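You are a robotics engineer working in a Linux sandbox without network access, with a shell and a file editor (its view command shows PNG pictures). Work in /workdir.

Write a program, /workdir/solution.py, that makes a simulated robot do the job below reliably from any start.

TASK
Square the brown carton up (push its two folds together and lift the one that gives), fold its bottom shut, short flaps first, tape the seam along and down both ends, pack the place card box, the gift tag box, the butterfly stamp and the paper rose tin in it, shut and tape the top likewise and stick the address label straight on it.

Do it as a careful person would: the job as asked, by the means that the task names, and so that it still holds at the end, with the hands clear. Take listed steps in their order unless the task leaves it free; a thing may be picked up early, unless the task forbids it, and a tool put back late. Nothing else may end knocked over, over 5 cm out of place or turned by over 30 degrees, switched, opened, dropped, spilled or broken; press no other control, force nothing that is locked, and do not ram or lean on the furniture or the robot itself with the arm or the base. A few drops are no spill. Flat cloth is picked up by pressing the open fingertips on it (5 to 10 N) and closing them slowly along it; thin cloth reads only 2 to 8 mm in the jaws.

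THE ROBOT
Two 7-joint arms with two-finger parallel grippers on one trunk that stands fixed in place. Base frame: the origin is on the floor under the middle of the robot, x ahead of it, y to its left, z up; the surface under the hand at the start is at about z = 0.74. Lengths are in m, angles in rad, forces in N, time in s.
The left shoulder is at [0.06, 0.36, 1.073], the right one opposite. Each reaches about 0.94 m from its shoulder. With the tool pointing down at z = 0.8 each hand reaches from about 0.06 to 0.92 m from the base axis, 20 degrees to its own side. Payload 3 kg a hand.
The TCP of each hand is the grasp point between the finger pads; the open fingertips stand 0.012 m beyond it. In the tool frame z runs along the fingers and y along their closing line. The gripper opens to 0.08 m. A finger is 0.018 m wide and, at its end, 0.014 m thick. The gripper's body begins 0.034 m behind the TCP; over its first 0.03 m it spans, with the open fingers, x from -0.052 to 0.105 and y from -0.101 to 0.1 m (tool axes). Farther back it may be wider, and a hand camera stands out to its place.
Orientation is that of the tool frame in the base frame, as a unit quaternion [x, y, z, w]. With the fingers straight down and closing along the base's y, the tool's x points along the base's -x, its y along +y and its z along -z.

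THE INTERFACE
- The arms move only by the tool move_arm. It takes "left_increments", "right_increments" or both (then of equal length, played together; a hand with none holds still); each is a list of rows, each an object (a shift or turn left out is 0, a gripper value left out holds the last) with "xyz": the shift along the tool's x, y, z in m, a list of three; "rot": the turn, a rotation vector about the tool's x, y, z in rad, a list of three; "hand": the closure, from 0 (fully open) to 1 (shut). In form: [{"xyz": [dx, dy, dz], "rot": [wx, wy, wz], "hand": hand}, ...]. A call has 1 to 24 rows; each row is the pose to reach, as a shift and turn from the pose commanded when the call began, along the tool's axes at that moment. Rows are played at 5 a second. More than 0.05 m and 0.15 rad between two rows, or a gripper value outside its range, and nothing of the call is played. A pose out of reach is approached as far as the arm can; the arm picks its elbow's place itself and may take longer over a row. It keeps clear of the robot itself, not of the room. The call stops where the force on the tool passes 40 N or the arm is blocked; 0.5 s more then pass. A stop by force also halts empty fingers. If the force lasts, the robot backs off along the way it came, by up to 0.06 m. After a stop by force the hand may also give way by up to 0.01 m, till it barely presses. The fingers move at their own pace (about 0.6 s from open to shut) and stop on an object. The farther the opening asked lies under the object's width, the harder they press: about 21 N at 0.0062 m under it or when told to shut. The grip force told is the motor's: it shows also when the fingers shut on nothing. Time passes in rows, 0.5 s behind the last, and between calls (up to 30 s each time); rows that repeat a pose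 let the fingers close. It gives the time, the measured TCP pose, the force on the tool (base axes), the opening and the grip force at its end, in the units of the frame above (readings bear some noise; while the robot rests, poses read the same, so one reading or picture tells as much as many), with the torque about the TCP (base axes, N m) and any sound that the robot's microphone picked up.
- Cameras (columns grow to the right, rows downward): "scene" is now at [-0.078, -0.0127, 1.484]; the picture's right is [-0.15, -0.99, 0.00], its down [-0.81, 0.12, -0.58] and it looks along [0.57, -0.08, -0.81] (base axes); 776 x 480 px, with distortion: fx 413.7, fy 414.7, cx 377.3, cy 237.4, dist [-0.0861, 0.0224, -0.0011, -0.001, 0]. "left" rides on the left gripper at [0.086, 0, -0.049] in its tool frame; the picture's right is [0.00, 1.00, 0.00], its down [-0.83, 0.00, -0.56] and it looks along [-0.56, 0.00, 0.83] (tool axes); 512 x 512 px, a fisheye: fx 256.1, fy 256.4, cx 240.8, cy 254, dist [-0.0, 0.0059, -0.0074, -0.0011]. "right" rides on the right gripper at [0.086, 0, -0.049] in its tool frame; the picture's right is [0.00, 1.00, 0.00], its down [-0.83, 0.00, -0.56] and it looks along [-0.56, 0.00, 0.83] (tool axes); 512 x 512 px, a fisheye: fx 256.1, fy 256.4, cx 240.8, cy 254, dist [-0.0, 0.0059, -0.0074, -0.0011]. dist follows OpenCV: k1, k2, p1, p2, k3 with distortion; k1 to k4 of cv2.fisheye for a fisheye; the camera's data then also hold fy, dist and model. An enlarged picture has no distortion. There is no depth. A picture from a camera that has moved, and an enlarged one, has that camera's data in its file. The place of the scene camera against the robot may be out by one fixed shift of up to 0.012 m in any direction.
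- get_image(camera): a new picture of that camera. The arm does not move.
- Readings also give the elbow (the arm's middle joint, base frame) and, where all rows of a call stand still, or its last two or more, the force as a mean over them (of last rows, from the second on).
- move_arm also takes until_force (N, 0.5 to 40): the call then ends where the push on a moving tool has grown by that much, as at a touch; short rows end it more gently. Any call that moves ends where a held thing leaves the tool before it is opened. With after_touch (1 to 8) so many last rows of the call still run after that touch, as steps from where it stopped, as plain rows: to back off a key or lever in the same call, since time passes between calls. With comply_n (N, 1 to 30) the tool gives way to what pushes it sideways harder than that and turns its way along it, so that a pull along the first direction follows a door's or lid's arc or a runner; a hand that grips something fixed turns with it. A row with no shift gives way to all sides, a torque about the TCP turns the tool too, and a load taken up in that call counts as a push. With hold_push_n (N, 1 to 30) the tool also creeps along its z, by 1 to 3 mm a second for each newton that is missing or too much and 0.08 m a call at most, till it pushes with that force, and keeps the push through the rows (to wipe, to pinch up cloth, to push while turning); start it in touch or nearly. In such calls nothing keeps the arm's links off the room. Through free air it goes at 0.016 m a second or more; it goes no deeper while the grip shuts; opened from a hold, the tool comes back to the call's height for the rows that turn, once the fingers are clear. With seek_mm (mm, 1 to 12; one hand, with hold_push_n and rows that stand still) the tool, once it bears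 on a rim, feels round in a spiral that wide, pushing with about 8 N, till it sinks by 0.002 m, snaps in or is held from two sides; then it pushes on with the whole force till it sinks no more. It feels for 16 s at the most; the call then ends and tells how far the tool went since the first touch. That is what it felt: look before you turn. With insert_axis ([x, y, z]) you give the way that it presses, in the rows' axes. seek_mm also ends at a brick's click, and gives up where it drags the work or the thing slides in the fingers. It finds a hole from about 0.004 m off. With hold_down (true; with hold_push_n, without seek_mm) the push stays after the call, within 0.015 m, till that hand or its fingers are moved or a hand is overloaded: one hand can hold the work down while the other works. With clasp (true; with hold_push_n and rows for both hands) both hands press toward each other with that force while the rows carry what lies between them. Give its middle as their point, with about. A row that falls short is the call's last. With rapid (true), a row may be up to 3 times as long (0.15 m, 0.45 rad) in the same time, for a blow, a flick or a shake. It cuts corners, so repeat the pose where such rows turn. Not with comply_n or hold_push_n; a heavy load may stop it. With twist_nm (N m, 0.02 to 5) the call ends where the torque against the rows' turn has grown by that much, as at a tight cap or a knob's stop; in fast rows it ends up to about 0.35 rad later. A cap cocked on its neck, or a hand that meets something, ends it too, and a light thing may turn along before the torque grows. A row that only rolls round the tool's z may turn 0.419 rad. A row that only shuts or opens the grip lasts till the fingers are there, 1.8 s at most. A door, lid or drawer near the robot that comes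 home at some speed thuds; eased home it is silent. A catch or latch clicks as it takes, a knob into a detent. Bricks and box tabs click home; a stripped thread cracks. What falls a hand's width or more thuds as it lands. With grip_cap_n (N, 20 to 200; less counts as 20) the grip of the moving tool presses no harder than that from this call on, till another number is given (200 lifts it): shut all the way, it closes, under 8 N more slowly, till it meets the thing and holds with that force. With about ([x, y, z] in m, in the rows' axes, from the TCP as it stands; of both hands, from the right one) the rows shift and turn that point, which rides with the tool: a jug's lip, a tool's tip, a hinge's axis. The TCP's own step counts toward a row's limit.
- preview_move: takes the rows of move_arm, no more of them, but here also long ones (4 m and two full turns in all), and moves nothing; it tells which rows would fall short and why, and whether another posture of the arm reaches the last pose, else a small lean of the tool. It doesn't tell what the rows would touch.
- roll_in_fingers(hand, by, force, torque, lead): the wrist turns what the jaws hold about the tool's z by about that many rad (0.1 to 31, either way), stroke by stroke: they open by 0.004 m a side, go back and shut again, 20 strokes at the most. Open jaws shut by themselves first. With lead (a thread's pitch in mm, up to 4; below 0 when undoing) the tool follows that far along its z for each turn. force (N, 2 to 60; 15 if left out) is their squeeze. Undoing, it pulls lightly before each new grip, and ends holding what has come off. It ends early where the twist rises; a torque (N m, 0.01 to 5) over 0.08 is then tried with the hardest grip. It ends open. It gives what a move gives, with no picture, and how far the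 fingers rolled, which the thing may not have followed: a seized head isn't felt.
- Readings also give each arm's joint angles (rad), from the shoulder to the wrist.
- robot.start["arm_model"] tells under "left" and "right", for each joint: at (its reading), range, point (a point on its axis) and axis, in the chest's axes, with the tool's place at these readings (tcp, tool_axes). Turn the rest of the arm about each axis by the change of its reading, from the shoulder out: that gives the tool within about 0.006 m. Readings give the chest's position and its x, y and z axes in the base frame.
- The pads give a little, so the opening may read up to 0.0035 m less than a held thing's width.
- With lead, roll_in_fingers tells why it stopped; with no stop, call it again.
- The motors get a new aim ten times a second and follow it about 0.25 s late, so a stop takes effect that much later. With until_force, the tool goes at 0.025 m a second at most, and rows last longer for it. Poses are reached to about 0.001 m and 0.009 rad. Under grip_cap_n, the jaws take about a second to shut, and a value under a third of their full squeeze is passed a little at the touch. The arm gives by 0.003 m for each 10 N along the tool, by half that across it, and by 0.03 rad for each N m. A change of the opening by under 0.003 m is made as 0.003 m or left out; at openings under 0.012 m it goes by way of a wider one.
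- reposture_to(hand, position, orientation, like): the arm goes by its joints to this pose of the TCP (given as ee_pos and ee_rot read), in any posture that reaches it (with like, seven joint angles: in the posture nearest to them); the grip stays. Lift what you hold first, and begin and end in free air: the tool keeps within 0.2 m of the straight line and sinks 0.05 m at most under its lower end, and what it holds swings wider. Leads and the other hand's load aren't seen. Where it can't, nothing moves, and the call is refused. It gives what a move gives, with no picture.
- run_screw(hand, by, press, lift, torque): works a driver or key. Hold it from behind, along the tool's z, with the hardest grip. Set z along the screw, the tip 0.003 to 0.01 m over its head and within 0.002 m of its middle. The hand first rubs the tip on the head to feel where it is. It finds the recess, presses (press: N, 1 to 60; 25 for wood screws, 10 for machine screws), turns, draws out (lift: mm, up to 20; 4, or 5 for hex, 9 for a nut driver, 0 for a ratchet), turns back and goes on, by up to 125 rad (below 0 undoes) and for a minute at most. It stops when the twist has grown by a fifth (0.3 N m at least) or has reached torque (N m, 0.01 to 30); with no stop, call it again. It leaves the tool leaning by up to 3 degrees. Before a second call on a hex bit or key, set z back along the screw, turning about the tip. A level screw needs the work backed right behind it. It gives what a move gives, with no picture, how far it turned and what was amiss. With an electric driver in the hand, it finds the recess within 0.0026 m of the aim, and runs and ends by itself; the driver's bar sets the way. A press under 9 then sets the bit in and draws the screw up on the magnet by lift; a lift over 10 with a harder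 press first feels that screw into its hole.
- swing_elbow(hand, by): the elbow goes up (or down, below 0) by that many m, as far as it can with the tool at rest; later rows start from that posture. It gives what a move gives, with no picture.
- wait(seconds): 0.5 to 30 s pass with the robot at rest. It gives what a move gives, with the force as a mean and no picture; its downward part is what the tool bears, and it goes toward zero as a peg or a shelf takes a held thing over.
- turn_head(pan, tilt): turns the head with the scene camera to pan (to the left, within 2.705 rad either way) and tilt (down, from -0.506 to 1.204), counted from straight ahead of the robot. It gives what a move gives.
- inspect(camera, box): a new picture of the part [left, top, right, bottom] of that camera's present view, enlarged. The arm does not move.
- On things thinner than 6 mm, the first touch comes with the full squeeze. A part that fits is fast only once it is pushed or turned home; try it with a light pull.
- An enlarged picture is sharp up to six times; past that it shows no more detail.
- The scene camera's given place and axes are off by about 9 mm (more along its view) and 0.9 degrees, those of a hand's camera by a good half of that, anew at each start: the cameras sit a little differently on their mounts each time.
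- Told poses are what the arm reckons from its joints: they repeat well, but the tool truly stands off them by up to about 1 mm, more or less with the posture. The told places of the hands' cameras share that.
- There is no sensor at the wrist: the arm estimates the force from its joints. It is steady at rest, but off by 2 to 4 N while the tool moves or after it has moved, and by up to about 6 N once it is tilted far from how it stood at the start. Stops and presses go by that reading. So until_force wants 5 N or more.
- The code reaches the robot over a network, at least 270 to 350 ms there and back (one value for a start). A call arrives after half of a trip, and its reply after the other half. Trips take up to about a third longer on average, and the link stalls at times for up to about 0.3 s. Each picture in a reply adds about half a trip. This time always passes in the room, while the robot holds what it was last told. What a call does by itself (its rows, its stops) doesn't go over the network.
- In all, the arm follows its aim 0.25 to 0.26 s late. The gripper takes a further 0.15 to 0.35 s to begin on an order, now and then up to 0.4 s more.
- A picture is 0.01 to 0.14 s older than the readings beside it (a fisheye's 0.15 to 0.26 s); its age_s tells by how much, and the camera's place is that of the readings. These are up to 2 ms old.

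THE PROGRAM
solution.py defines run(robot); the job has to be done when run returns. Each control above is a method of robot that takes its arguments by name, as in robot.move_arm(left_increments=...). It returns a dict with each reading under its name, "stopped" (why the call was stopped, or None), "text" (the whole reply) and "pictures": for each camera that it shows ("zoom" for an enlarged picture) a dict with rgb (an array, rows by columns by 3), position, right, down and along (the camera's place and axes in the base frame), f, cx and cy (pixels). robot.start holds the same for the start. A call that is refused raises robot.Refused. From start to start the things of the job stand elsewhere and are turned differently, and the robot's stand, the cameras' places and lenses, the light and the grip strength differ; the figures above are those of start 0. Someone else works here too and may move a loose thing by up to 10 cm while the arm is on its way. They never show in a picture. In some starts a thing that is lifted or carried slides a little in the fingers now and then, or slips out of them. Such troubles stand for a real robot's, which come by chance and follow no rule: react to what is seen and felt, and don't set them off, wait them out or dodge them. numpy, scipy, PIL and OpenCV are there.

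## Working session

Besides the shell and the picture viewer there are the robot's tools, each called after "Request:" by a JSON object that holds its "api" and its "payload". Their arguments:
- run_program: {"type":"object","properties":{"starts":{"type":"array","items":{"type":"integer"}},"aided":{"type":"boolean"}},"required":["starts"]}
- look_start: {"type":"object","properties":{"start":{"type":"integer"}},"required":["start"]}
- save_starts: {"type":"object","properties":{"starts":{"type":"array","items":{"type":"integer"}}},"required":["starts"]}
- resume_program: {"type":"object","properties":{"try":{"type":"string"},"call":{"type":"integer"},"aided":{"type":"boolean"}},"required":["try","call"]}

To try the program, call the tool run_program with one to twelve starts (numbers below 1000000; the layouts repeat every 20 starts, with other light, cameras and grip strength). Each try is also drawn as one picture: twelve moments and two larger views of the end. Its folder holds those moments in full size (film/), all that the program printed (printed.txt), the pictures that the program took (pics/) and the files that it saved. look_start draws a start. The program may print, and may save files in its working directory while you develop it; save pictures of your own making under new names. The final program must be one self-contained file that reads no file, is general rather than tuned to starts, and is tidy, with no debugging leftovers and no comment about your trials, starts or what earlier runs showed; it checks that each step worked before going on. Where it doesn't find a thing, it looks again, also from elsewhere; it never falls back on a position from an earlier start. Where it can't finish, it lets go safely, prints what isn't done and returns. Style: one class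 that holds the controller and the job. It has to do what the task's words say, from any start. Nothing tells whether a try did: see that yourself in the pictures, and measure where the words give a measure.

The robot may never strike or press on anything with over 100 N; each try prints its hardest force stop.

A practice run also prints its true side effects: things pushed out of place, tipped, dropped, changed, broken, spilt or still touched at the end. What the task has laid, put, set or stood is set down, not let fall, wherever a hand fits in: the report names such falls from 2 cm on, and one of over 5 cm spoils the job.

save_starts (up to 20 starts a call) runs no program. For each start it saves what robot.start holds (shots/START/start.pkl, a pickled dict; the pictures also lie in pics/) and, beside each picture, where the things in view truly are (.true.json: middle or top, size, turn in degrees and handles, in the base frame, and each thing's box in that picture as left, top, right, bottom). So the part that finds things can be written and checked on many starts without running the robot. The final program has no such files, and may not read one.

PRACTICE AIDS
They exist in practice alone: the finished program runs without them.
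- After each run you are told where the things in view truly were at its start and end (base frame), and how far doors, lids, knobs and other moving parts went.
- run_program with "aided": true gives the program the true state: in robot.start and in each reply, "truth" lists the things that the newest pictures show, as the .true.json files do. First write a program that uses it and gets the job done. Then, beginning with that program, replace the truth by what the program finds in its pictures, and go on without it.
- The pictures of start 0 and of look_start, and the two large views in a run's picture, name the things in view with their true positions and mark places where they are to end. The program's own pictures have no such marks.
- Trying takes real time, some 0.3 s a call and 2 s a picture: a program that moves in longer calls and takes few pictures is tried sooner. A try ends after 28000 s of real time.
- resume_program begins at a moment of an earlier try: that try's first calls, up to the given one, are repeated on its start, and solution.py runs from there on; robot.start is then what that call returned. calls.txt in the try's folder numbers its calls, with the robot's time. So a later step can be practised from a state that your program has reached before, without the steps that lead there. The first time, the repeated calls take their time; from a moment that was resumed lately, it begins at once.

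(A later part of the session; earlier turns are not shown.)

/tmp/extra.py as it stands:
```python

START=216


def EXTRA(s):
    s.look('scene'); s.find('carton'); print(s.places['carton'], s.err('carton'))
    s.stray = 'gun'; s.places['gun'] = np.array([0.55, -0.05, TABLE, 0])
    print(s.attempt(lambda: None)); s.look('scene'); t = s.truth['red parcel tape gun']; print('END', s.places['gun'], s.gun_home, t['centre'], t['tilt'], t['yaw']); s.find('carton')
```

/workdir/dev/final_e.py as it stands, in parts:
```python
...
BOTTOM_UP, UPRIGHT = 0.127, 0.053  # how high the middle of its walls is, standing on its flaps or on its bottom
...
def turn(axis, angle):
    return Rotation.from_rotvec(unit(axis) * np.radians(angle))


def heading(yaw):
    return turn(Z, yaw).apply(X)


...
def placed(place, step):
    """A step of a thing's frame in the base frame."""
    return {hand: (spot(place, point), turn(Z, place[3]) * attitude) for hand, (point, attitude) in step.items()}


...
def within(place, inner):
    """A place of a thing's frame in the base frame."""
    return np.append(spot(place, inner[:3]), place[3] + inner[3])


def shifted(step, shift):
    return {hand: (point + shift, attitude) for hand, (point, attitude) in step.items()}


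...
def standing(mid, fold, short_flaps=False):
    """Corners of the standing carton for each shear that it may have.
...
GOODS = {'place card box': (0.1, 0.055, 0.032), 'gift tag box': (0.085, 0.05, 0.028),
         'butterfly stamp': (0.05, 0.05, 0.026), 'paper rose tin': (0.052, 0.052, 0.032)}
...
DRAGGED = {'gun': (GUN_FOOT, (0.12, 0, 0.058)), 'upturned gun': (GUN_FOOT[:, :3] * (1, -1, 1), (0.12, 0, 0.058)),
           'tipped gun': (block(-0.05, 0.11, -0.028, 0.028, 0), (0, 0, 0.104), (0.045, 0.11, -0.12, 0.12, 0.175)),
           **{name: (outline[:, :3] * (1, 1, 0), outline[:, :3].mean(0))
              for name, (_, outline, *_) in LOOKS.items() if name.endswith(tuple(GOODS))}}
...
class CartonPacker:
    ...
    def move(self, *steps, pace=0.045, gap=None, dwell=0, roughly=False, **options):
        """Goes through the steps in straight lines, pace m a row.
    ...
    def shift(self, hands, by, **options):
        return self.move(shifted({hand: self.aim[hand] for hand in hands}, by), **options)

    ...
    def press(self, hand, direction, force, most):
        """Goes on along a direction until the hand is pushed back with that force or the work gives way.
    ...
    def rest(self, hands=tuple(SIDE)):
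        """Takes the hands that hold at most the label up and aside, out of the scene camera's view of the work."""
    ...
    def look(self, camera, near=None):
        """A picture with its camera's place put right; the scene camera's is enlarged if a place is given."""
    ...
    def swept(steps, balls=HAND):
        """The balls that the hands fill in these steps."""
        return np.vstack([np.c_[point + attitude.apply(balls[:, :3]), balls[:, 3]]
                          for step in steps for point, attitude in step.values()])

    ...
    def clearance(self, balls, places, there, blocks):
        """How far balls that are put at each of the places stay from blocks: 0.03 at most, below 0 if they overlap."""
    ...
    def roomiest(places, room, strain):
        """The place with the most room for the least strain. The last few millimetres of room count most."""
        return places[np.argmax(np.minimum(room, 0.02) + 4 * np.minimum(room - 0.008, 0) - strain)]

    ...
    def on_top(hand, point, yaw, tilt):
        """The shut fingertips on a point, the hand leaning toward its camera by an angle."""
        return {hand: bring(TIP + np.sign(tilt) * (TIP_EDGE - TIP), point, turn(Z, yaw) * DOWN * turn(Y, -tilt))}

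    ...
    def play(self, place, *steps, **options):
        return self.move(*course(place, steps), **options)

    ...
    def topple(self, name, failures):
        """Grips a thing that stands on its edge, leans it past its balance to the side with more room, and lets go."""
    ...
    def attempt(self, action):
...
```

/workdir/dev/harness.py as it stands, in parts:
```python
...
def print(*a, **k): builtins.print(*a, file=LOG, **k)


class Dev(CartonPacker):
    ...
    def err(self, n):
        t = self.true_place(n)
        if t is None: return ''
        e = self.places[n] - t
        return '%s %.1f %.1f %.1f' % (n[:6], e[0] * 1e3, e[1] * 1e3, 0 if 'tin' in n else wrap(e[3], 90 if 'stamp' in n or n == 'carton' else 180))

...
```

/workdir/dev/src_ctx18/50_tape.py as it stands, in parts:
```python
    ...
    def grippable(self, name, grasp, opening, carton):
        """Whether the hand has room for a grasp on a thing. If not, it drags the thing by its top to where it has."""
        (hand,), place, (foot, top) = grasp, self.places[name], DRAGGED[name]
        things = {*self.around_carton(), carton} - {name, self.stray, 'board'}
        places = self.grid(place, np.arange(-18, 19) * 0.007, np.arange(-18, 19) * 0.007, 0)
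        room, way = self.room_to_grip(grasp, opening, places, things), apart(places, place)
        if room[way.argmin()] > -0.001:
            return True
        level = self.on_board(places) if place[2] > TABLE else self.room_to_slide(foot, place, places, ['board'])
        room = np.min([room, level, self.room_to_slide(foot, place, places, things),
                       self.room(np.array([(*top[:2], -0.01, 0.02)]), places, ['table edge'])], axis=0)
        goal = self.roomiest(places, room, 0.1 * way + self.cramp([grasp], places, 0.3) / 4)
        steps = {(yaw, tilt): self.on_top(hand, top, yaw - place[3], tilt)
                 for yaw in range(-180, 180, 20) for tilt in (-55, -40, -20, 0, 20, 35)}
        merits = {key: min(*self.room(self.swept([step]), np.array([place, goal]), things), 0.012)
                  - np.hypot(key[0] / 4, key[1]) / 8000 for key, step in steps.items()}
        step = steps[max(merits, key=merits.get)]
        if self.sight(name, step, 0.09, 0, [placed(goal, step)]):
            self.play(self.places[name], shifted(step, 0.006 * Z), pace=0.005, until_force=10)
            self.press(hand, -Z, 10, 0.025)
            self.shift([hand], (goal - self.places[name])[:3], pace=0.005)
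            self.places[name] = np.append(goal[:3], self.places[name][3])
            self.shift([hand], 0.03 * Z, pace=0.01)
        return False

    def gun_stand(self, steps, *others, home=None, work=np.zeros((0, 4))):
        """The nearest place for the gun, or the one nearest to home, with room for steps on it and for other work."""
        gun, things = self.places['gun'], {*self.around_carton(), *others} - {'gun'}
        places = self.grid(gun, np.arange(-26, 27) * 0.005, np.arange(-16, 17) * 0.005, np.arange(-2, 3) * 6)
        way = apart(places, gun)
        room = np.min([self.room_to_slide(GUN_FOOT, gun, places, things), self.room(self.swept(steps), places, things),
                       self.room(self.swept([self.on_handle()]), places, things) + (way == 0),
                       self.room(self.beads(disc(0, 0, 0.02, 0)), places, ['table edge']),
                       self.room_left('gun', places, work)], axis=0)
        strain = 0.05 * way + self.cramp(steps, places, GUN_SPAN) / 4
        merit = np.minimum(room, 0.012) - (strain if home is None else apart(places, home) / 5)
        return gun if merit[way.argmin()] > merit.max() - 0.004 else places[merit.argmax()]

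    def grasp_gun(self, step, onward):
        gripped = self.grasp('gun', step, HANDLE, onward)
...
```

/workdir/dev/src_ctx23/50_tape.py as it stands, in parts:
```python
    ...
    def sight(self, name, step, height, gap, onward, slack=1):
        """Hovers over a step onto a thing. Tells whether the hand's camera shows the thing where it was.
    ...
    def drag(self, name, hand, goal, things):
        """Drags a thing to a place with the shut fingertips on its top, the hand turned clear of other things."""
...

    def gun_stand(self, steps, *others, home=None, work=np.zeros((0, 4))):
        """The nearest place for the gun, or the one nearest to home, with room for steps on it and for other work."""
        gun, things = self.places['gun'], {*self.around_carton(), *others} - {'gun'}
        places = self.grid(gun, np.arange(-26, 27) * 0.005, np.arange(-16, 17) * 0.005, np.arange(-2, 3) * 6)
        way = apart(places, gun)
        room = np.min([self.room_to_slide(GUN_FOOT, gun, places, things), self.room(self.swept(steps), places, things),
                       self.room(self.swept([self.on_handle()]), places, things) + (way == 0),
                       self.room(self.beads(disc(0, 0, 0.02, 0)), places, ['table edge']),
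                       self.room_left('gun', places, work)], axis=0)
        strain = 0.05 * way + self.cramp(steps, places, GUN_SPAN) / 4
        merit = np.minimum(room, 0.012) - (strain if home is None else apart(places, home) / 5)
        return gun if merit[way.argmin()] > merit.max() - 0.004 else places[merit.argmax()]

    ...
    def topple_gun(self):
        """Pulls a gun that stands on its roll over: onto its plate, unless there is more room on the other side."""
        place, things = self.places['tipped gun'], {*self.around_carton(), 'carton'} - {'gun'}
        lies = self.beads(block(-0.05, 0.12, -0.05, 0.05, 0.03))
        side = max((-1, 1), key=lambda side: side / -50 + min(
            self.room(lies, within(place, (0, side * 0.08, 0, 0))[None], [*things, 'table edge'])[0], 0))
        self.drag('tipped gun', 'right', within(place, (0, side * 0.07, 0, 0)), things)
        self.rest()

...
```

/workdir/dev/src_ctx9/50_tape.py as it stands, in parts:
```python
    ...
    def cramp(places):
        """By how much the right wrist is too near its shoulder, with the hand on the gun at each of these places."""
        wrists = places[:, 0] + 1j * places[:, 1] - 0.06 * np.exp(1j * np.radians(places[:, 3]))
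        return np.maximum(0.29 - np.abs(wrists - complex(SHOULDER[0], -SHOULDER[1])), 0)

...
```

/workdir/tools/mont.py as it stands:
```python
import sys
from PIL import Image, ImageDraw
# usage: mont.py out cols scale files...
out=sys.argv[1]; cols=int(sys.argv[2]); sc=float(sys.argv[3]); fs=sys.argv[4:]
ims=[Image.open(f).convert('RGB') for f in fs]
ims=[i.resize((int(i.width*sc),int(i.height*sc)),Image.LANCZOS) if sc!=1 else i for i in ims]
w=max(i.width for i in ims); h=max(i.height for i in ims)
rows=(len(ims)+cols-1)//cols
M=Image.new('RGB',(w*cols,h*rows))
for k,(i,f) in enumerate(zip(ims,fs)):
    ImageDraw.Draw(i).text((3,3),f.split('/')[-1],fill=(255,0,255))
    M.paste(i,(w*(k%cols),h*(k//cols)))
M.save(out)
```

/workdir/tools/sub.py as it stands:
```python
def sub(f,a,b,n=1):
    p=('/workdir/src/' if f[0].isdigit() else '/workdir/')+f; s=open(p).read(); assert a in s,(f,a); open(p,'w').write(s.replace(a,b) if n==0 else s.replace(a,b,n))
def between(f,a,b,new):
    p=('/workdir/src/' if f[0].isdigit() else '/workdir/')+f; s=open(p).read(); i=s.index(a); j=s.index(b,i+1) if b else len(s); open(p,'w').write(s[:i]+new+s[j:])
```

```bash
cd /workdir; cat dev/harness.py; python3 tools/build.py 0 1; python3 tools/mont.py /tmp/m.png 3 0.8 runs/145_start356/pics/{540_zoom,543_right,555_zoom,558_right,569_zoom,572_right}.png
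```

```text
# ======================= practice harness =======================
import pickle, base64, traceback, sys
np.set_printoptions(precision=3, suppress=True, linewidth=200)
import builtins
LOG = open('log.txt', 'w', buffering=1)
def print(*a, **k): builtins.print(*a, file=LOG, **k)


class Dev(CartonPacker):
    calls = 0
    elbow = 0
    last = None
    truth = {}
    rel = {}

    def prepare(self, hand, pose, steps, **k):
        self.leeways = []; n = Dev.calls; super().prepare(hand, pose, steps, **k)
        now = np.array([self.state[hand + '_joint angles']]); a = self.leeways[0]; fr = [f.name for f in traceback.extract_stack() if f.name not in ('hover', 'approach', 'prepare', 'grasp', 'grasp_gun')][-1]
        b = self.strain(hand, now, self.aim[hand], [{hand: pose}, *steps])[0] if Dev.calls > n else a
        if b > 1.0 or 'P' in VERBOSE and Dev.calls > n: print('  #%d STRAIN' % Dev.calls, fr, hand, '%.2f -> %.2f (best %.2f)' % (a, b, min(self.leeways[:2])), now[0].round(1))

    def strain(self, *a):
        r = super().strain(*a); self.leeways.append(r.min(initial=9)); return r

    def call(self, control, **k):
        Dev.calls += 1
        before = {h: (list(self.state[h + '_joint angles']), self.aim[h][0].copy(), self.aim[h][1].as_quat()) for h in SIDE}; t0 = self.state['time_s']
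        r = super().call(control, **k)
        self.note(control, k, before, t0, r)
        for t in r.get('truth') or []:
            self.truth[t['name']] = t
        for h, n in self.held.items():
            m = {'gun': 'red parcel tape gun', 'label': 'address label'}.get(n, n)
            if n != 'label' and any(t['name'] == m for t in r.get('truth') or []) and control != 'get_image' and control != 'inspect':
                t = self.truth[m]; p, R = self.pose(h)
                rel = np.r_[R.inv().apply(np.array(t['centre']) - p), R.inv().apply(np.array(t['handles'][0]) - p) if n == 'gun' else []] * 1e3
                old = Dev.rel.get(h)
                if old is None or old[0] != n or np.abs(rel - old[1]).max() > 2.5:
                    print('  #%d INHAND' % Dev.calls, n, np.round(rel), 'tilt', t['tilt'], 'gap %.4f' % self.gap(h), traceback.extract_stack()[-4].name); Dev.rel[h] = (n, rel)
        for h in SIDE:
            if h not in self.held: Dev.rel.pop(h, None)
        if 'right_elbow' in r and r['right_elbow'][1] < (self.wall or -0.72) + 0.04 and r['right_elbow'][1] < Dev.elbow - 0.005:
            Dev.elbow = r['right_elbow'][1]; print('  #%d ELBOW' % Dev.calls, np.round(r['right_elbow'], 3), [f.name + ':%d' % f.lineno for f in traceback.extract_stack()[-6:-2]])
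        if control == 'preview_move' and 'every row' not in r['text']: print('  #%d PREVIEW' % Dev.calls, list(k), [f.name for f in traceback.extract_stack()[-6:-3]], r['text'][22:160].replace('\n', ' '))
        if r.get('stopped') and 'set_down' not in [f.name for f in traceback.extract_stack()]: print('  #%d STOP' % Dev.calls, r['stopped'][:120], [f.name for f in traceback.extract_stack()[-5:-1]])
        if VERBOSE and control in ('move_arm', 'reposture_to'):
            fr = [f for f in traceback.extract_stack() if f.name not in ('call', 'move', 'play', 'shift', 'grip', 'rise', 'press', 'repose', 'hover', 'rest', 'roll', 'fold')][-1]
            if fr.name in VERBOSE and not (self.last == (fr.lineno, tuple(np.round(self.force('right') / 3))) and fr.name == 'stroke') and not any(f.name in ('rest', 'hover') for f in traceback.extract_stack()):
                print('  #%d %s:%d' % (Dev.calls, fr.name, fr.lineno), *[h[0] + str(np.round(self.force(h), 1)) + ' %.3f' % self.gap(h) for h in SIDE if h + '_increments' in k or k.get('hand') == h], self.folds() if 'F' in VERBOSE else '', self.gun() if 'G' in VERBOSE and self.held.get('right') == 'gun' else '', *([np.round(self.state[h + '_joint angles'], 1) for h in SIDE if h + '_increments' in k or k.get('hand') == h] if 'Q' in VERBOSE else []))
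            self.last = (fr.lineno, tuple(np.round(self.force('right') / 3)))
        return r

    jlog = []

    def note(self, control, k, before, t0, r):
        if control in ('move_arm', 'reposture_to', 'preview_move', 'swing_elbow'):
            Dev.jlog.append(dict(n=Dev.calls, control=control, k=k, before=before, dt=self.state['time_s'] - t0, stopped=r.get('stopped'), text=r.get('text', '')[:300] if control == 'preview_move' else '',
                                 after={h: (list(self.state[h + '_joint angles']), *[np.array(self.state[h + e]) for e in ('_ee_pos', '_ee_rot', '_elbow', '_force')]) for h in SIDE},
                                 stack=[f.name for f in traceback.extract_stack()[-10:-2]]))

    def repose(self, hand, pose, like):
        before = {h: (list(self.state[h + '_joint angles']), self.aim[h][0].copy(), self.aim[h][1].as_quat()) for h in SIDE}; t0 = self.state['time_s']
        Dev.calls += 1; rp = self.robot; me = self
        class Spy:
            Refused = rp.Refused
            def reposture_to(s, **k):
                try: return rp.reposture_to(**k)
                except rp.Refused as e: me.why = str(e); raise
        self.robot = Spy()
        try: ok = super().repose(hand, pose, like)
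        finally: self.robot = rp
        self.note('reposture_to', dict(hand=hand, like=list(like), ok=ok), before, t0, {})
        fr = [f.name for f in traceback.extract_stack()]
        if not ok: print('  #%d repose' % Dev.calls, hand, fr[-4:-2], np.round(like, 1), self.why[:110])
        return ok

    def folds(self):
        return ' '.join(sorted(''.join(w[0] for w in n.split()[2:]) + '%d' % t['now'] for n, t in self.truth.items() if n.startswith('brown carton') and 'now' in t and abs(t['now']) >= 1 and 'left wall' not in n and 'back wall' not in n))

    def gun(self):
        t = self.truth['red parcel tape gun']; p, R = self.pose('right'); h = np.array(t['handles'][0]); d = R.inv().apply(np.array(t['centre']) - h)
        beta = np.degrees(np.arctan2(d[2], d[0])); q = turn(Y, beta).apply(R.inv().apply(p - h))
        return 'gun beta %.1f side %.1f a %.1f b %.1f c %.1f' % (beta, d[1] * 1e3, q[0] * 1e3, q[1] * 1e3, -q[2] * 1e3)

    def true_place(self, n):
        if n == 'tipped gun':
            t = self.truth['red parcel tape gun']; h = np.array(t['handles'][0]); d = np.array(t['centre']) - h; th = np.arctan2(d[2], np.hypot(*d[:2])) + 0.178; yaw = np.degrees(np.arctan2(d[1], d[0]))
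            return np.array([*(h + (0.1268 * np.cos(th) + 0.026 * np.sin(th)) * heading(yaw))[:2], 0.74, yaw])
        m = {'flat carton': 'brown carton', 'carton': 'brown carton', 'gun': 'red parcel tape gun', 'upturned gun': 'red parcel tape gun', 'label': 'address label', 'laid label': 'address label', 'feeder': 'address label', 'board': 'order board', 'leaflet': 'carton leaflet'}.get(n, n)
        if m not in self.truth: return None
        t = self.truth[m]; c = np.array(t['centre']); y = t['yaw']
        if 'gun' in n: c = np.array(t['handles'][0])
        if n in ('flat carton', 'label', 'laid label', 'feeder', 'leaflet', 'carton') or 'box' in n: y += 90
        if n == 'leaflet': c = c - heading(y) * 0.0965
        if n == 'carton' and 'brown carton back wall' in self.truth:
            c = (c + self.truth['brown carton back wall']['centre']) / 2
        return np.r_[c, y]

    def err(self, n):
        t = self.true_place(n)
        if t is None: return ''
        e = self.places[n] - t
        return '%s %.1f %.1f %.1f' % (n[:6], e[0] * 1e3, e[1] * 1e3, 0 if 'tin' in n else wrap(e[3], 90 if 'stamp' in n or n == 'carton' else 180))

    def fit(self, *a, **k):
        r = super().fit(*a, **k); self.scores = getattr(self, 'scores', []) + [r[1]]; return r

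    def see(self, name, picture, *a, **k):
        old = self.places[name]; self.scores = []; ok = super().see(name, picture, *a, **k)
        if 'S' in VERBOSE or name == 'laid label' or (not ok and name != 'label'): print('  #%d see' % Dev.calls, name, ok, 'score %.2f' % max(self.scores), 'moved', np.round((self.places[name] - old)[[0, 1, 3]] * (1e3, 1e3, 1), 1), 'err', self.err(name))
        elif apart(self.places[name], old) > 0.025 and 'survey' not in [f.name for f in traceback.extract_stack()]: print('  #%d MOVED' % Dev.calls, name, np.round((self.places[name] - old)[[0, 1, 3]] * (1e3, 1e3, 1), 1), 'err', self.err(name), [f.name for f in traceback.extract_stack()[-5:-1]])
        return ok

    def taped(self, top):
        ok = super().taped(top); print('  #%d taped' % Dev.calls, ok, self.err('carton')); return ok

    def recover(self, trouble):
        print('TROUBLE at call', Dev.calls, 't %.0f' % self.state['time_s'], [f.name + ':%d' % f.lineno for f in traceback.extract_tb(trouble.__traceback__)[1:]])
        for h in SIDE: print('TROUBLE', h, self.pose(h)[0], self.force(h), np.round(self.state[h + '_joint angles'], 2))
        self.look('scene'); Dev.calls += 0
        return super().recover(trouble)

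    def look(self, camera, near=None):
        p = super().look(camera, near)
        if traceback.extract_stack()[-2].name in ('peel_label', 'fallen_gun', 'lay_label'):
            pickle.dump((p, dict(self.places), dict(self.truth), self.pose('right'), self.pose('left')), open('look_%s_%d.pkl' % (traceback.extract_stack()[-2].name, Dev.calls), 'wb'))
        return p

    def dump(self, tag):
        pickle.dump(({k: v for k, v in self.__dict__.items() if k not in ('robot', 'state', 'aim')}, Dev.calls, self.truth), open('state_%s.pkl' % tag, 'wb'))


def run(robot):
    if 'arm_model' not in robot.start: robot.start['arm_model'] = pickle.loads(base64.b64decode(SAVED))[0]['arms']
    s = Dev(robot)
    if SAVED:
        d, Dev.calls, Dev.truth = pickle.loads(base64.b64decode(SAVED)); s.wall = -0.8; s.__dict__.update(d)
    try:
        for k, (what, *actions) in list(enumerate(s.steps()))[FIRST:LAST]:
            if not all(s.attempt(a) for a in actions): raise RuntimeError('gave up: ' + what)
            if s.scene is not None: s.scene = {**s.scene, 'rgb': np.broadcast_to(np.uint8(0), s.scene['rgb'].shape)}
            s.dump(k + 1); Dev.elbow = 0
            print('== %d %s: call %d t %.0f' % (k + 1, what, Dev.calls, s.state['time_s']), s.places.get('carton', ''), s.folds() if 'carton' in s.places else '', s.err('carton') if 'carton' in s.places else 'wall %.2f' % s.wall)
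            if 'pack' in what: print('   ', *['%s %s' % (n[:5], np.round(np.r_[turn(Z, -s.places['carton'][3]).apply(s.truth[n]['centre'] - s.places['carton'][:3]) * 1e3, s.truth[n]['yaw'] or 0, s.truth[n].get('tilt', 0)])) for n in GOODS if n not in s.places])
        if LAST > 13:
            s.look('scene', s.places['carton']); t = s.truth['address label']; f = s.truth['brown carton front top flap']; w = s.truth['brown carton']['yaw']
            print('LABEL off', np.round(turn(Z, -w).apply(np.array(t['centre']) - f['centre']) * 1e3), 'yaw', wrap(t['yaw'] - w - 90, 180), t['foot_top_z'])
        EXTRA(s)
    except Exception:
        print('FAILED at call', Dev.calls, repr(sys.exc_info()[1]), [f.name + ':%d' % f.lineno for f in traceback.extract_tb(sys.exc_info()[2])[1:]])
        for h in SIDE: print(h, s.pose(h)[0], s.force(h), np.round(s.state[h + '_joint angles'], 2))
        s.look('scene')
    pickle.dump((Dev.jlog, robot.start.get('arm_model')), open('joints.pkl', 'wb'))
    import resource; print('PEAK MB', resource.getrusage(resource.RUSAGE_SELF).ru_maxrss // 1024, 'cpu', round(resource.getrusage(resource.RUSAGE_SELF).ru_utime))
```

View /tmp/m.png

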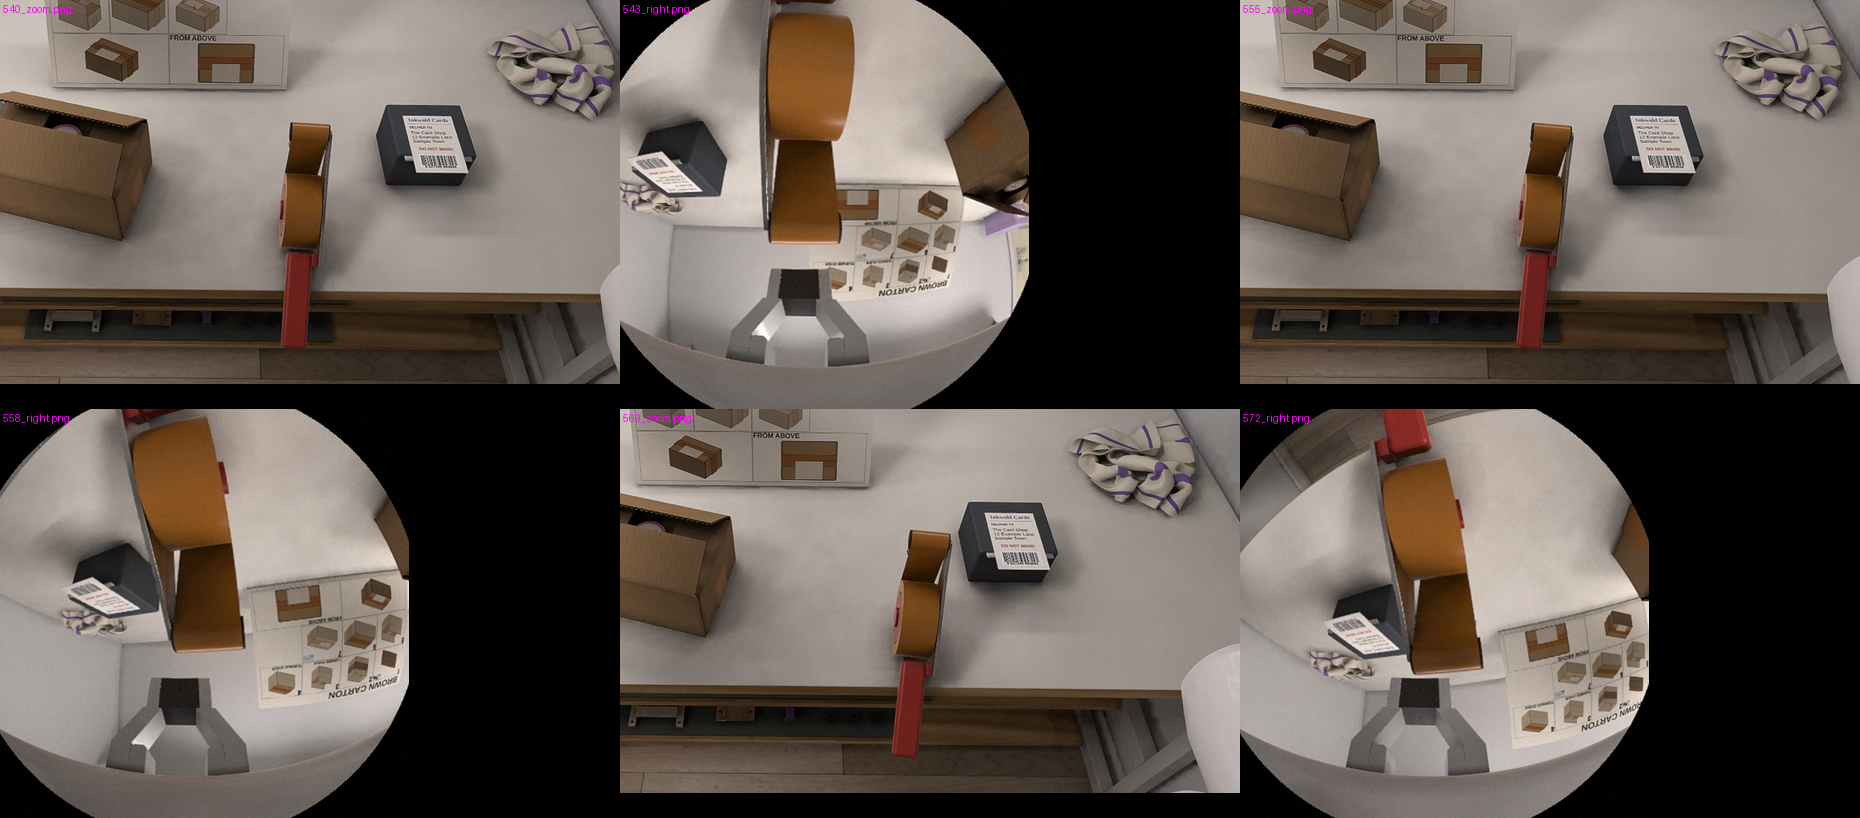

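Request:
{"api": "run_program", "payload": {"starts": [356,358], "aided": true}}

```text
start 356: the program ran to its end; ended at 36 s after 20 calls; force stops 0; side effects: none; picture: runs/146_start356/film.png
truly, at the start (base frame, m): brown carton middle [0.51, 0.17, 0.742], turned -90.0 degrees; place card box middle [0.686, 0.567, 0.762], turned -45.0 degrees; brown carton inside top [0.465, 0.17, 0.818], turned -90.0 degrees; gift tag box middle [0.755, 0.503, 0.76], turned -45.0 degrees; butterfly stamp middle [0.593, 0.473, 0.759], turned -40.0 degrees; paper rose tin middle [0.66, 0.407, 0.762], turned -45.0 degrees; address label middle [0.544, -0.335, 0.815], turned -90.0 degrees; brown carton back top flap middle [0.599, 0.02, 0.751], turned to 0.0 degrees (shut 90.0, open 0.0); carton leaflet middle [0.83, 0.08, 0.873], turned -90.0 degrees; red parcel tape gun middle [0.53, -0.19, 0.769], turned 0.0 degrees; brown carton back wall middle [0.51, 0.02, 0.751], turned to 178.0 degrees (shut 90.0, open 0.0); brown carton front top flap middle [0.599, 0.17, 0.742], turned to 0.0 degrees (shut 90.0, open 0.0); brown carton back bottom flap middle [0.421, 0.02, 0.751], turned to 0.0 degrees (shut 90.0, open 0.0); brown carton left top flap middle [0.595, 0.205, 0.748], turned to 0.0 degrees (shut 90.0, open 0.0); brown carton left bottom flap middle [0.425, 0.205, 0.748], turned to 0.0 degrees (shut 90.0, open 0.0); brown carton left wall middle [0.51, 0.205, 0.748], turned to 2.0 degrees (shut 90.0, open 0.0)
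truly, at the end (base frame, m): brown carton middle [0.51, 0.17, 0.742], turned -90.0 degrees; place card box middle [0.686, 0.567, 0.762], turned -45.0 degrees; brown carton inside top [0.465, 0.17, 0.818], turned -90.0 degrees; gift tag box middle [0.755, 0.503, 0.76], turned -45.0 degrees; butterfly stamp middle [0.593, 0.473, 0.759], turned -40.0 degrees; paper rose tin middle [0.66, 0.407, 0.762], turned -45.0 degrees; address label middle [0.544, -0.335, 0.815], turned -90.0 degrees; label feeder middle [0.57, -0.335, 0.777], turned -90.0 degrees; order board middle [0.676, 0.49, 0.743], turned -45.0 degrees; red parcel tape gun middle [0.53, -0.19, 0.769], turned 0.0 degrees; brown carton left top flap middle [0.595, 0.205, 0.748], turned to 0.0 degrees (shut 90.0, open 0.0); brown carton left wall middle [0.51, 0.205, 0.748], turned to 2.0 degrees (shut 90.0, open 0.0); brown carton front top flap middle [0.599, 0.17, 0.742], turned to 0.0 degrees (shut 90.0, open 0.0); brown carton left bottom flap middle [0.425, 0.205, 0.748], turned to 0.0 degrees (shut 90.0, open 0.0); brown carton front bottom flap middle [0.421, 0.17, 0.742], turned to 0.0 degrees (shut 90.0, open 0.0); tea towel middle [0.795, -0.636, 0.756], its own corners [[0.77, -0.563, 0.741], [0.667, -0.659, 0.741], [0.912, -0.689, 0.744], [0.843, -0.521, 0.742]], 28% lying open
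truly, parts that move: brown carton back top flap turns from 90 (shut) to 0 (open) degrees: 0 at the start, 0 to 0 on the way, 0 at the end; brown carton back wall turns from 90 (shut) to 0 (open) degrees: 178 at the start, 178 to 178 on the way, 178 at the end; brown carton front top flap turns from 90 (shut) to 0 (open) degrees: 0 at the start, 0 to 0 on the way, 0 at the end; brown carton back bottom flap turns from 90 (shut) to 0 (open) degrees: 0 at the start, 0 to 0 on the way, 0 at the end; brown carton left top flap turns from 90 (shut) to 0 (open) degrees: 0 at the start, 0 to 0 on the way, 0 at the end; brown carton left bottom flap turns from 90 (shut) to 0 (open) degrees: 0 at the start, 0 to 0 on the way, 0 at the end; brown carton left wall turns from 90 (shut) to 0 (open) degrees: 2 at the start, 2 to 2 on the way, 2 at the end; brown carton front bottom flap turns from 90 (shut) to 0 (open) degrees: 0 at the start, 0 to 0 on the way, 0 at the end

start 358: the program ran to its end; ended at 34 s after 20 calls; force stops 0; side effects: none; picture: runs/146_start358/film.png
truly, at the start (base frame, m): brown carton middle [0.452, 0.01, 0.742], turned -79.0 degrees; place card box middle [0.463, 0.24, 0.762], turned 148.0 degrees; brown carton inside top [0.408, 0.001, 0.818], turned -79.0 degrees; gift tag box middle [0.381, 0.287, 0.76], turned 148.0 degrees; butterfly stamp middle [0.533, 0.352, 0.759], turned 153.0 degrees; paper rose tin middle [0.453, 0.402, 0.762], turned 148.0 degrees; address label middle [0.501, -0.527, 0.815], turned -70.0 degrees; brown carton back wall middle [0.48, -0.137, 0.751], turned to 178.0 degrees (shut 90.0, open 0.0); brown carton back top flap middle [0.567, -0.12, 0.751], turned to 0.0 degrees (shut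 90.0, open 0.0); brown carton left wall middle [0.445, 0.044, 0.748], turned to 2.0 degrees (shut 90.0, open 0.0); brown carton back bottom flap middle [0.393, -0.154, 0.751], turned to 0.0 degrees (shut 90.0, open 0.0); brown carton front top flap middle [0.539, 0.027, 0.742], turned to 0.0 degrees (shut 90.0, open 0.0); brown carton left top flap middle [0.528, 0.06, 0.748], turned to 0.0 degrees (shut 90.0, open 0.0); brown carton front bottom flap middle [0.364, -0.007, 0.742], turned to 0.0 degrees (shut 90.0, open 0.0); brown carton left bottom flap middle [0.362, 0.028, 0.748], turned to 0.0 degrees (shut 90.0, open 0.0); red parcel tape gun middle [0.487, -0.323, 0.769], turned 6.0 degrees
truly, at the end (base frame, m): brown carton middle [0.452, 0.01, 0.742], turned -79.0 degrees; place card box middle [0.463, 0.24, 0.762], turned 148.0 degrees; brown carton inside top [0.408, 0.001, 0.818], turned -79.0 degrees; gift tag box middle [0.381, 0.287, 0.76], turned 148.0 degrees; butterfly stamp middle [0.533, 0.352, 0.759], turned 153.0 degrees; paper rose tin middle [0.453, 0.402, 0.762], turned 148.0 degrees; address label middle [0.501, -0.527, 0.815], turned -70.0 degrees; label feeder middle [0.526, -0.518, 0.777], turned -70.0 degrees; red parcel tape gun middle [0.487, -0.323, 0.769], turned 6.0 degrees; order board middle [0.456, 0.318, 0.743], turned 148.0 degrees; brown carton right top flap middle [0.57, -0.156, 0.744], turned to -0.0 degrees (shut 90.0, open 0.0); brown carton right wall middle [0.487, -0.172, 0.744], turned to 2.0 degrees (shut 90.0, open 0.0); brown carton back top flap middle [0.567, -0.12, 0.751], turned to 0.0 degrees (shut 90.0, open 0.0); brown carton back wall middle [0.48, -0.137, 0.751], turned to 178.0 degrees (shut 90.0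, open 0.0); brown carton right bottom flap middle [0.403, -0.188, 0.744], turned to -0.0 degrees (shut 90.0, open 0.0)
truly, parts that move: brown carton back wall turns from 90 (shut) to 0 (open) degrees: 178 at the start, 178 to 178 on the way, 178 at the end; brown carton back top flap turns from 90 (shut) to 0 (open) degrees: 0 at the start, 0 to 0 on the way, 0 at the end; brown carton left wall turns from 90 (shut) to 0 (open) degrees: 2 at the start, 2 to 2 on the way, 2 at the end; brown carton back bottom flap turns from 90 (shut) to 0 (open) degrees: 0 at the start, 0 to 0 on the way, 0 at the end; brown carton front top flap turns from 90 (shut) to 0 (open) degrees: 0 at the start, 0 to 0 on the way, 0 at the end; brown carton left top flap turns from 90 (shut) to 0 (open) degrees: 0 at the start, 0 to 0 on the way, 0 at the end; brown carton front bottom flap turns from 90 (shut) to 0 (open) degrees: 0 at the start, 0 to 0 on the way, 0 at the end; brown carton left bottom flap turns from 90 (shut) to 0 (open) degrees: 0 at the start, 0 to 0 on the way, 0 at the end
```

```bash
cd /workdir; python3 - <<'E'
exec(open('/workdir/tools/sub.py').read())
import inspect
print(open('/workdir/tools/sub.py').read())
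E
grep -n "def hover" -A32 src/40_carton.py; grep -n "def play" -A6 src/*.py; grep -n "self.drag(" src/*.py
```

```text
def sub(f,a,b,n=1):
    p=('/workdir/src/' if f[0].isdigit() else '/workdir/')+f; s=open(p).read(); assert a in s,(f,a); open(p,'w').write(s.replace(a,b) if n==0 else s.replace(a,b,n))
def between(f,a,b,new):
    p=('/workdir/src/' if f[0].isdigit() else '/workdir/')+f; s=open(p).read(); i=s.index(a); j=s.index(b,i+1) if b else len(s); open(p,'w').write(s[:i]+new+s[j:])

6:    def hover(self, place, step, height, gap, onward=()):
7-        """Comes down to some way above a step, in a posture in which the arms can take it and the onward ones."""
8-        goal = placed(place, shifted(step, height * Z))
9-        aloft = max([1.05] + [TABLE + corners[:, 2].max() + 0.11 for corners in self.shapes])
10-        above = overhead(goal, aloft)
11-        self.rise(goal, aloft)
12-        for hand in goal:
13-            steps = [other for other in (goal, placed(place, step), *onward) if hand in other]
14-            self.prepare(hand, above[hand], [*steps, overhead(steps[-1])])
15-        self.move(above, above, goal, gap=gap)
16-
17-    def approach(self, name, step, height, gap, onward=()):
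18-        """Hovers over a thing and looks whether it is still there; if not, finds it anew and comes again."""
19-        hidden = False
20-        for _ in range(4):
21-            place = self.places[name]
22-            self.hover(place, step, height, gap, onward)
23-            shows = self.see(name, self.look('scene', place), shown=0.5)
24-            if apart(self.places[name], place) < 0.014 and (shows or hidden):
25-                self.places[name] = place
26-                return place
27-            self.rest()
28-            self.places[name] = place
29-            hidden = apart(self.find(name), place) < 0.014
30-        raise RuntimeError(f'the {name} does not stay in one place')
31-
32-    def squaring_place(self, things, tolerance=0.0):
33-        """Where the hands have most room and reach to square the carton up, and that room.
34-
35-        It is the carton's own place if that nearly does."""
36-        place = self.places['flat carton']
37-        places = self.grid(place, np.arange(-10, 11) * 0.01, np.arange(-16, 17) * 0.005, np.arange(-9, 10) * 5)
38-        hands = self.swept(self.squaring())
src/40_carton.py:3:    def play(self, place, *steps, **options):
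src/40_carton.py-4-        return self.move(*course(place, steps), **options)
src/40_carton.py-5-
src/40_carton.py-6-    def hover(self, place, step, height, gap, onward=()):
src/40_carton.py-7-        """Comes down to some way above a step, in a posture in which the arms can take it and the onward ones."""
src/40_carton.py-8-        goal = placed(place, shifted(step, height * Z))
src/40_carton.py-9-        aloft = max([1.05] + [TABLE + corners[:, 2].max() + 0.11 for corners in self.shapes])
src/50_tape.py:43:        self.drag(name, hand, self.roomiest(places, room, 0.1 * way + self.cramp([grasp], places, 0.3) / 4), things)
src/50_tape.py:151:        self.drag('tipped gun', 'right', within(place, (0, side * 0.07, 0, 0)), things)
```

```bash
cd /workdir; python3 - <<'E'
exec(open('/workdir/tools/sub.py').read())
between('50_tape.py',"        self.drag(name, hand, self.roomiest(","    def gun_stand(",'''        goal = self.roomiest(places, room, 0.1 * way + self.cramp([grasp], places, 0.3) / 4)
        if self.bear_on(name, hand, top, goal, things):
            self.shift([hand], (goal - self.places[name])[:3], pace=0.005)
            self.places[name] = np.append(goal[:3], self.places[name][3])
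            self.shift([hand], 0.03 * Z, pace=0.01)
        return False

    def bear_on(self, name, hand, top, goal, things):
        """Presses the shut fingertips on a point of a thing, the hand turned clear of others from here to a goal.

        Gives up if the thing is elsewhere than it was."""
        def merit(yaw, tilt):
            step = self.on_top(hand, top, yaw - place[3], tilt)
            room = min(*self.room(self.swept([step]), ends, things), 0.012,
                       *self.clearance(self.swept([step]), ends[:1], place, DRAGGED[name][2:]))
            return room - np.hypot(yaw / 4, tilt) / 8000 - self.cramp([step], ends, 0.28).max() / 4, yaw, tilt

        place = self.places[name]
        ends = np.array([place, goal])
        _, yaw, tilt = max(merit(yaw, tilt) for yaw in range(-180, 180, 20) for tilt in (-55, -40, -20, 0, 20, 35))
        step = self.on_top(hand, top, yaw - place[3], tilt)
        if not self.sight(name, step, 0.09, 0, [placed(goal, step)], slack=2):
            return False
        self.play(self.places[name], shifted(step, 0.006 * Z), pace=0.005, until_force=10)
        self.press(hand, -Z, 10, 0.025)
        return True

''')
between('50_tape.py',"        self.drag('tipped gun', 'right'","        self.rest()\n\n    def right_gun",'''        top = np.array(DRAGGED['tipped gun'][1])
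        if self.bear_on('tipped gun', 'right', top + side * 0.022 * Y, within(place, (0, side * 0.07, 0, 0)), things):
            arc = [turn(heading(place[3]), -side * angle).apply(top) - top for angle in (12, 24, 36)]
            self.move(*(shifted({'right': self.aim['right']}, way) for way in arc), pace=0.005, until_force=20)
            self.shift(['right'], 0.05 * Z, pace=0.01)
''')
sub('50_tape.py','"""Pulls a gun that stands on its roll over: onto its plate, unless there is more room on the other side."""','"""Pulls a gun that stands on its roll over by the rim: onto its plate, unless the other side has more room."""')
E
cat > dev/x49.py <<'E'

def EXTRA(s):
    s.held = {}; s.stray = 'gun'; s.opened = True
    s.places['carton'] = np.array([0.515, 0.225, 0.74, -15.0]); s.places['site'] = s.places['carton'].copy()
    for n in list(GOODS) + ['flat carton']: s.places.pop(n, None)
    s.shapes = standing(UPRIGHT, 42) + standing(UPRIGHT, 90)
    s.gun_left = np.array([0.44, -0.2, 0.74, 0]); s.places['gun'] = np.array([0.45, -0.15, 0.74, 0])
    Dev.calls = 484
    def tell(tag):
        s.look('scene'); t = s.truth['red parcel tape gun']
        print(tag, '#%d' % Dev.calls, np.round(t['centre'], 3), 'h', np.round(t['handles'][0], 3), 'yaw', t['yaw'], 'tilt', t['tilt'], t['foot_top_z'])
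    right = s.right_gun; topple = s.topple_gun
    def r2(name): print('RIGHT', name, s.places[name], s.err(name)); right(name)
    def t2(): print('TOPPLE', s.places['tipped gun'], s.err('tipped gun')); topple(); tell('TOPPLED')
    s.right_gun, s.topple_gun = r2, t2
    tell('BEFORE')
    print(s.attempt(lambda: None)); tell('AFTER')
E
python3 tools/build.py 1 1 -r 146_start356 -s 1 -x dev/x49.py -v topple_gun,bear_on
```

```text
resume 146_start356 call 20
```

Request:
{"api": "resume_program", "payload": {"try": "145_start356", "call": 484, "aided": true}}

```text
start 356: the program ran to its end; ended at 1197 s after 39 calls; force stops 0; side effects: none; picture: runs/147_start356/film.png
truly, at the start (base frame, m): brown carton middle [0.51, 0.17, 0.742], turned -90.0 degrees; place card box middle [0.686, 0.567, 0.762], turned -45.0 degrees; brown carton inside top [0.465, 0.17, 0.818], turned -90.0 degrees; gift tag box middle [0.755, 0.503, 0.76], turned -45.0 degrees; butterfly stamp middle [0.593, 0.473, 0.759], turned -40.0 degrees; paper rose tin middle [0.66, 0.407, 0.762], turned -45.0 degrees; address label middle [0.544, -0.335, 0.815], turned -90.0 degrees; brown carton back top flap middle [0.599, 0.02, 0.751], turned to 0.0 degrees (shut 90.0, open 0.0); carton leaflet middle [0.83, 0.08, 0.873], turned -90.0 degrees; red parcel tape gun middle [0.53, -0.19, 0.769], turned 0.0 degrees; brown carton back wall middle [0.51, 0.02, 0.751], turned to 178.0 degrees (shut 90.0, open 0.0); brown carton front top flap middle [0.599, 0.17, 0.742], turned to 0.0 degrees (shut 90.0, open 0.0); brown carton back bottom flap middle [0.421, 0.02, 0.751], turned to 0.0 degrees (shut 90.0, open 0.0); brown carton left top flap middle [0.595,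 0.205, 0.748], turned to 0.0 degrees (shut 90.0, open 0.0); brown carton left bottom flap middle [0.425, 0.205, 0.748], turned to 0.0 degrees (shut 90.0, open 0.0); brown carton left wall middle [0.51, 0.205, 0.748], turned to 2.0 degrees (shut 90.0, open 0.0)
truly, at the end (base frame, m): brown carton middle [0.439, 0.242, 0.792], turned 75.0 degrees; place card box middle [0.507, 0.227, 0.759], turned -104.0 degrees; brown carton inside top [0.513, 0.222, 0.748], turned 75.0 degrees; gift tag box middle [0.506, 0.23, 0.789], turned 75.0 degrees; butterfly stamp middle [0.477, 0.236, 0.816], turned -15.0 degrees; paper rose tin middle [0.531, 0.222, 0.819], turned -90.0 degrees; address label middle [0.544, -0.335, 0.815], turned -90.0 degrees; brown carton right top flap middle [0.534, 0.296, 0.839], turned to 90.2 degrees (shut 90.0, open 0.0); brown carton back top flap middle [0.559, 0.216, 0.866], turned to 53.2 degrees (shut 90.0, open 0.0); brown carton front top flap middle [0.468, 0.234, 0.866], turned to 53.3 degrees (shut 90.0, open 0.0); label feeder middle [0.57, -0.335, 0.777], turned -90.0 degrees; brown carton back wall middle [0.588, 0.208, 0.792], turned to 92.4 degrees (shut 90.0, open 0.0); order board middle [0.676, 0.49, 0.743], turned -45.0 degrees; brown carton left top flap middle [0.493, 0.154, 0.838], turned to 91.0 degrees (shut 90.0, open 0.0); red parcel tape gun middle [0.538, -0.183, 0.769], turned 0.0 degrees; brown carton back bottom flap middle [0.552, 0.218, 0.742], turned to 90.0 degrees (shut 90.0, open 0.0)
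truly, parts that move: brown carton back top flap turns from 90 (shut) to 0 (open) degrees: 0 at the start, -87.4 to 90.3 on the way, 53.2 at the end; brown carton back wall turns from 90 (shut) to 0 (open) degrees: 178 at the start, 45.9 to 178 on the way, 92.4 at the end; brown carton front top flap turns from 90 (shut) to 0 (open) degrees: 0 at the start, -86.3 to 90.3 on the way, 53.3 at the end; brown carton back bottom flap turns from 90 (shut) to 0 (open) degrees: 0 at the start, 0 to 90.3 on the way, 90 at the end; brown carton left top flap turns from 90 (shut) to 0 (open) degrees: 0 at the start, 0 to 170.6 on the way, 91 at the end; brown carton left bottom flap turns from 90 (shut) to 0 (open) degrees: 0 at the start, 0 to 166.1 on the way, 89.7 at the end; brown carton left wall turns from 90 (shut) to 0 (open) degrees: 2 at the start, 2 to 134.1 on the way, 87.6 at the end; brown carton front bottom flap turns from 90 (shut) to 0 (open) degrees: 0 at the start, 0 to 90.3 on the way, 90 at the end
```

```bash
cd /workdir; cat runs/147_start356/log.txt | cut -c1-220
```

```text
BEFORE #485 [ 0.53  -0.19   0.769] h [ 0.436 -0.207  0.769] yaw 0.0 tilt 0 [0.74, 0.798]
TOPPLE [ 0.428 -0.128  0.74  -6.227] tipped -135.5 56.0 -16.5
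  #488 STRAIN sight right 5.55 -> 1.96 (best 1.46) [ 2.7  0.9 -2.   2.7  0.6  0.6  0.6]
  #491 STOP stopped in row 17 (right hand): the force on the tool changed by as much as was asked; the commanded pose now lies on th ['topple_gun', 'bear_on', 'play', 'move']
  #491 bear_on:1374 r[-2.1  1.8 -1.5] 0.000  
  #492 bear_on:1375 r[-1.6  1.8  3.6] 0.000  
  #493 bear_on:1375 r[-2.   1.2  8.2] 0.000  
  #494 bear_on:1375 r[-1.4  1.2  4.9] 0.000  
  #495 topple_gun:1467 r[-0.8  0.9 -0.9] 0.000  
  #496 topple_gun:1468 r[-2.   0.7 -3. ] 0.000  
TOPPLED #500 [ 0.384 -0.196  0.769] h [ 0.296 -0.161  0.769] yaw -32.0 tilt 0 [0.74, 0.798]
RIGHT gun [  0.296  -0.162   0.74  -31.875] gun -0.4 -0.9 0.1
  #503 STRAIN sight right 9.00 -> 2.65 (best 2.66) [ 0.3 -0.6  0.3  2.7  0.4  1.3  0.9]
  #510 INHAND gun [-50.  17. 130. -15.   0.  43.] tilt 44 gap 0.0221 right_gun
  #511 INHAND gun [  6.  18. 139.   3.   0.  46.] tilt 52 gap 0.0212 right_gun
  #512 INHAND gun [ 23.  17. 138.   9.  -0.  46.] tilt 98 gap 0.0218 right_gun
  #514 INHAND gun [ 27.  17. 137.  10.  -0.  46.] tilt 61 gap 0.0218 put_gun_down
  #515 INHAND gun [-29.  17. 137.  -8.  -1.  46.] tilt 39 gap 0.0221 retrieve_gun
  #516 INHAND gun [-138.   18.  -41.  -49.   -0.  -13.] tilt 0 gap 0.0218 retrieve_gun
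True
AFTER #523 [ 0.538 -0.183  0.769] h [ 0.444 -0.2    0.769] yaw 0.0 tilt 0 [0.74, 0.798]
PEAK MB 143 cpu 12
```

```bash
cd /workdir; ls runs/145_start358/pics | grep png | tail -30 | tr '\n' ' '; python3 tools/mont.py /tmp/m.png 3 0.9 runs/145_start358/pics/{344_scene,346_left,349_left}.png; sed -n 288,305p runs/145_start358/calls.txt
```

```text
356_left.png 360_left.png 364_left.png 372_left.png 375_left.png 379_left.png 384_left.png 388_left.png 392_left.png 396_left.png 401_left.png 405_left.png 409_left.png 413_left.png 418_left.png 422_left.png 426_left.png 430_left.png 438_left.png 442_left.png 446_left.png 450_left.png 455_left.png 459_left.png 463_left.png 467_left.png 471_left.png 476_left.png 480_left.png 484_left.png 288 638.8 s get_image
289 641.3 s move_arm
290 643.1 s move_arm
291 645.0 s move_arm
292 646.9 s move_arm
293 648.7 s move_arm
294 650.3 s move_arm
295 652.7 s reposture_to
296 653.7 s move_arm
297 654.0 s get_image
298 657.7 s move_arm
299 658.0 s get_image
300 660.2 s move_arm
301 663.1 s move_arm
302 663.4 s get_image
303 666.0 s move_arm
304 667.8 s move_arm
305 670.6 s move_arm
```

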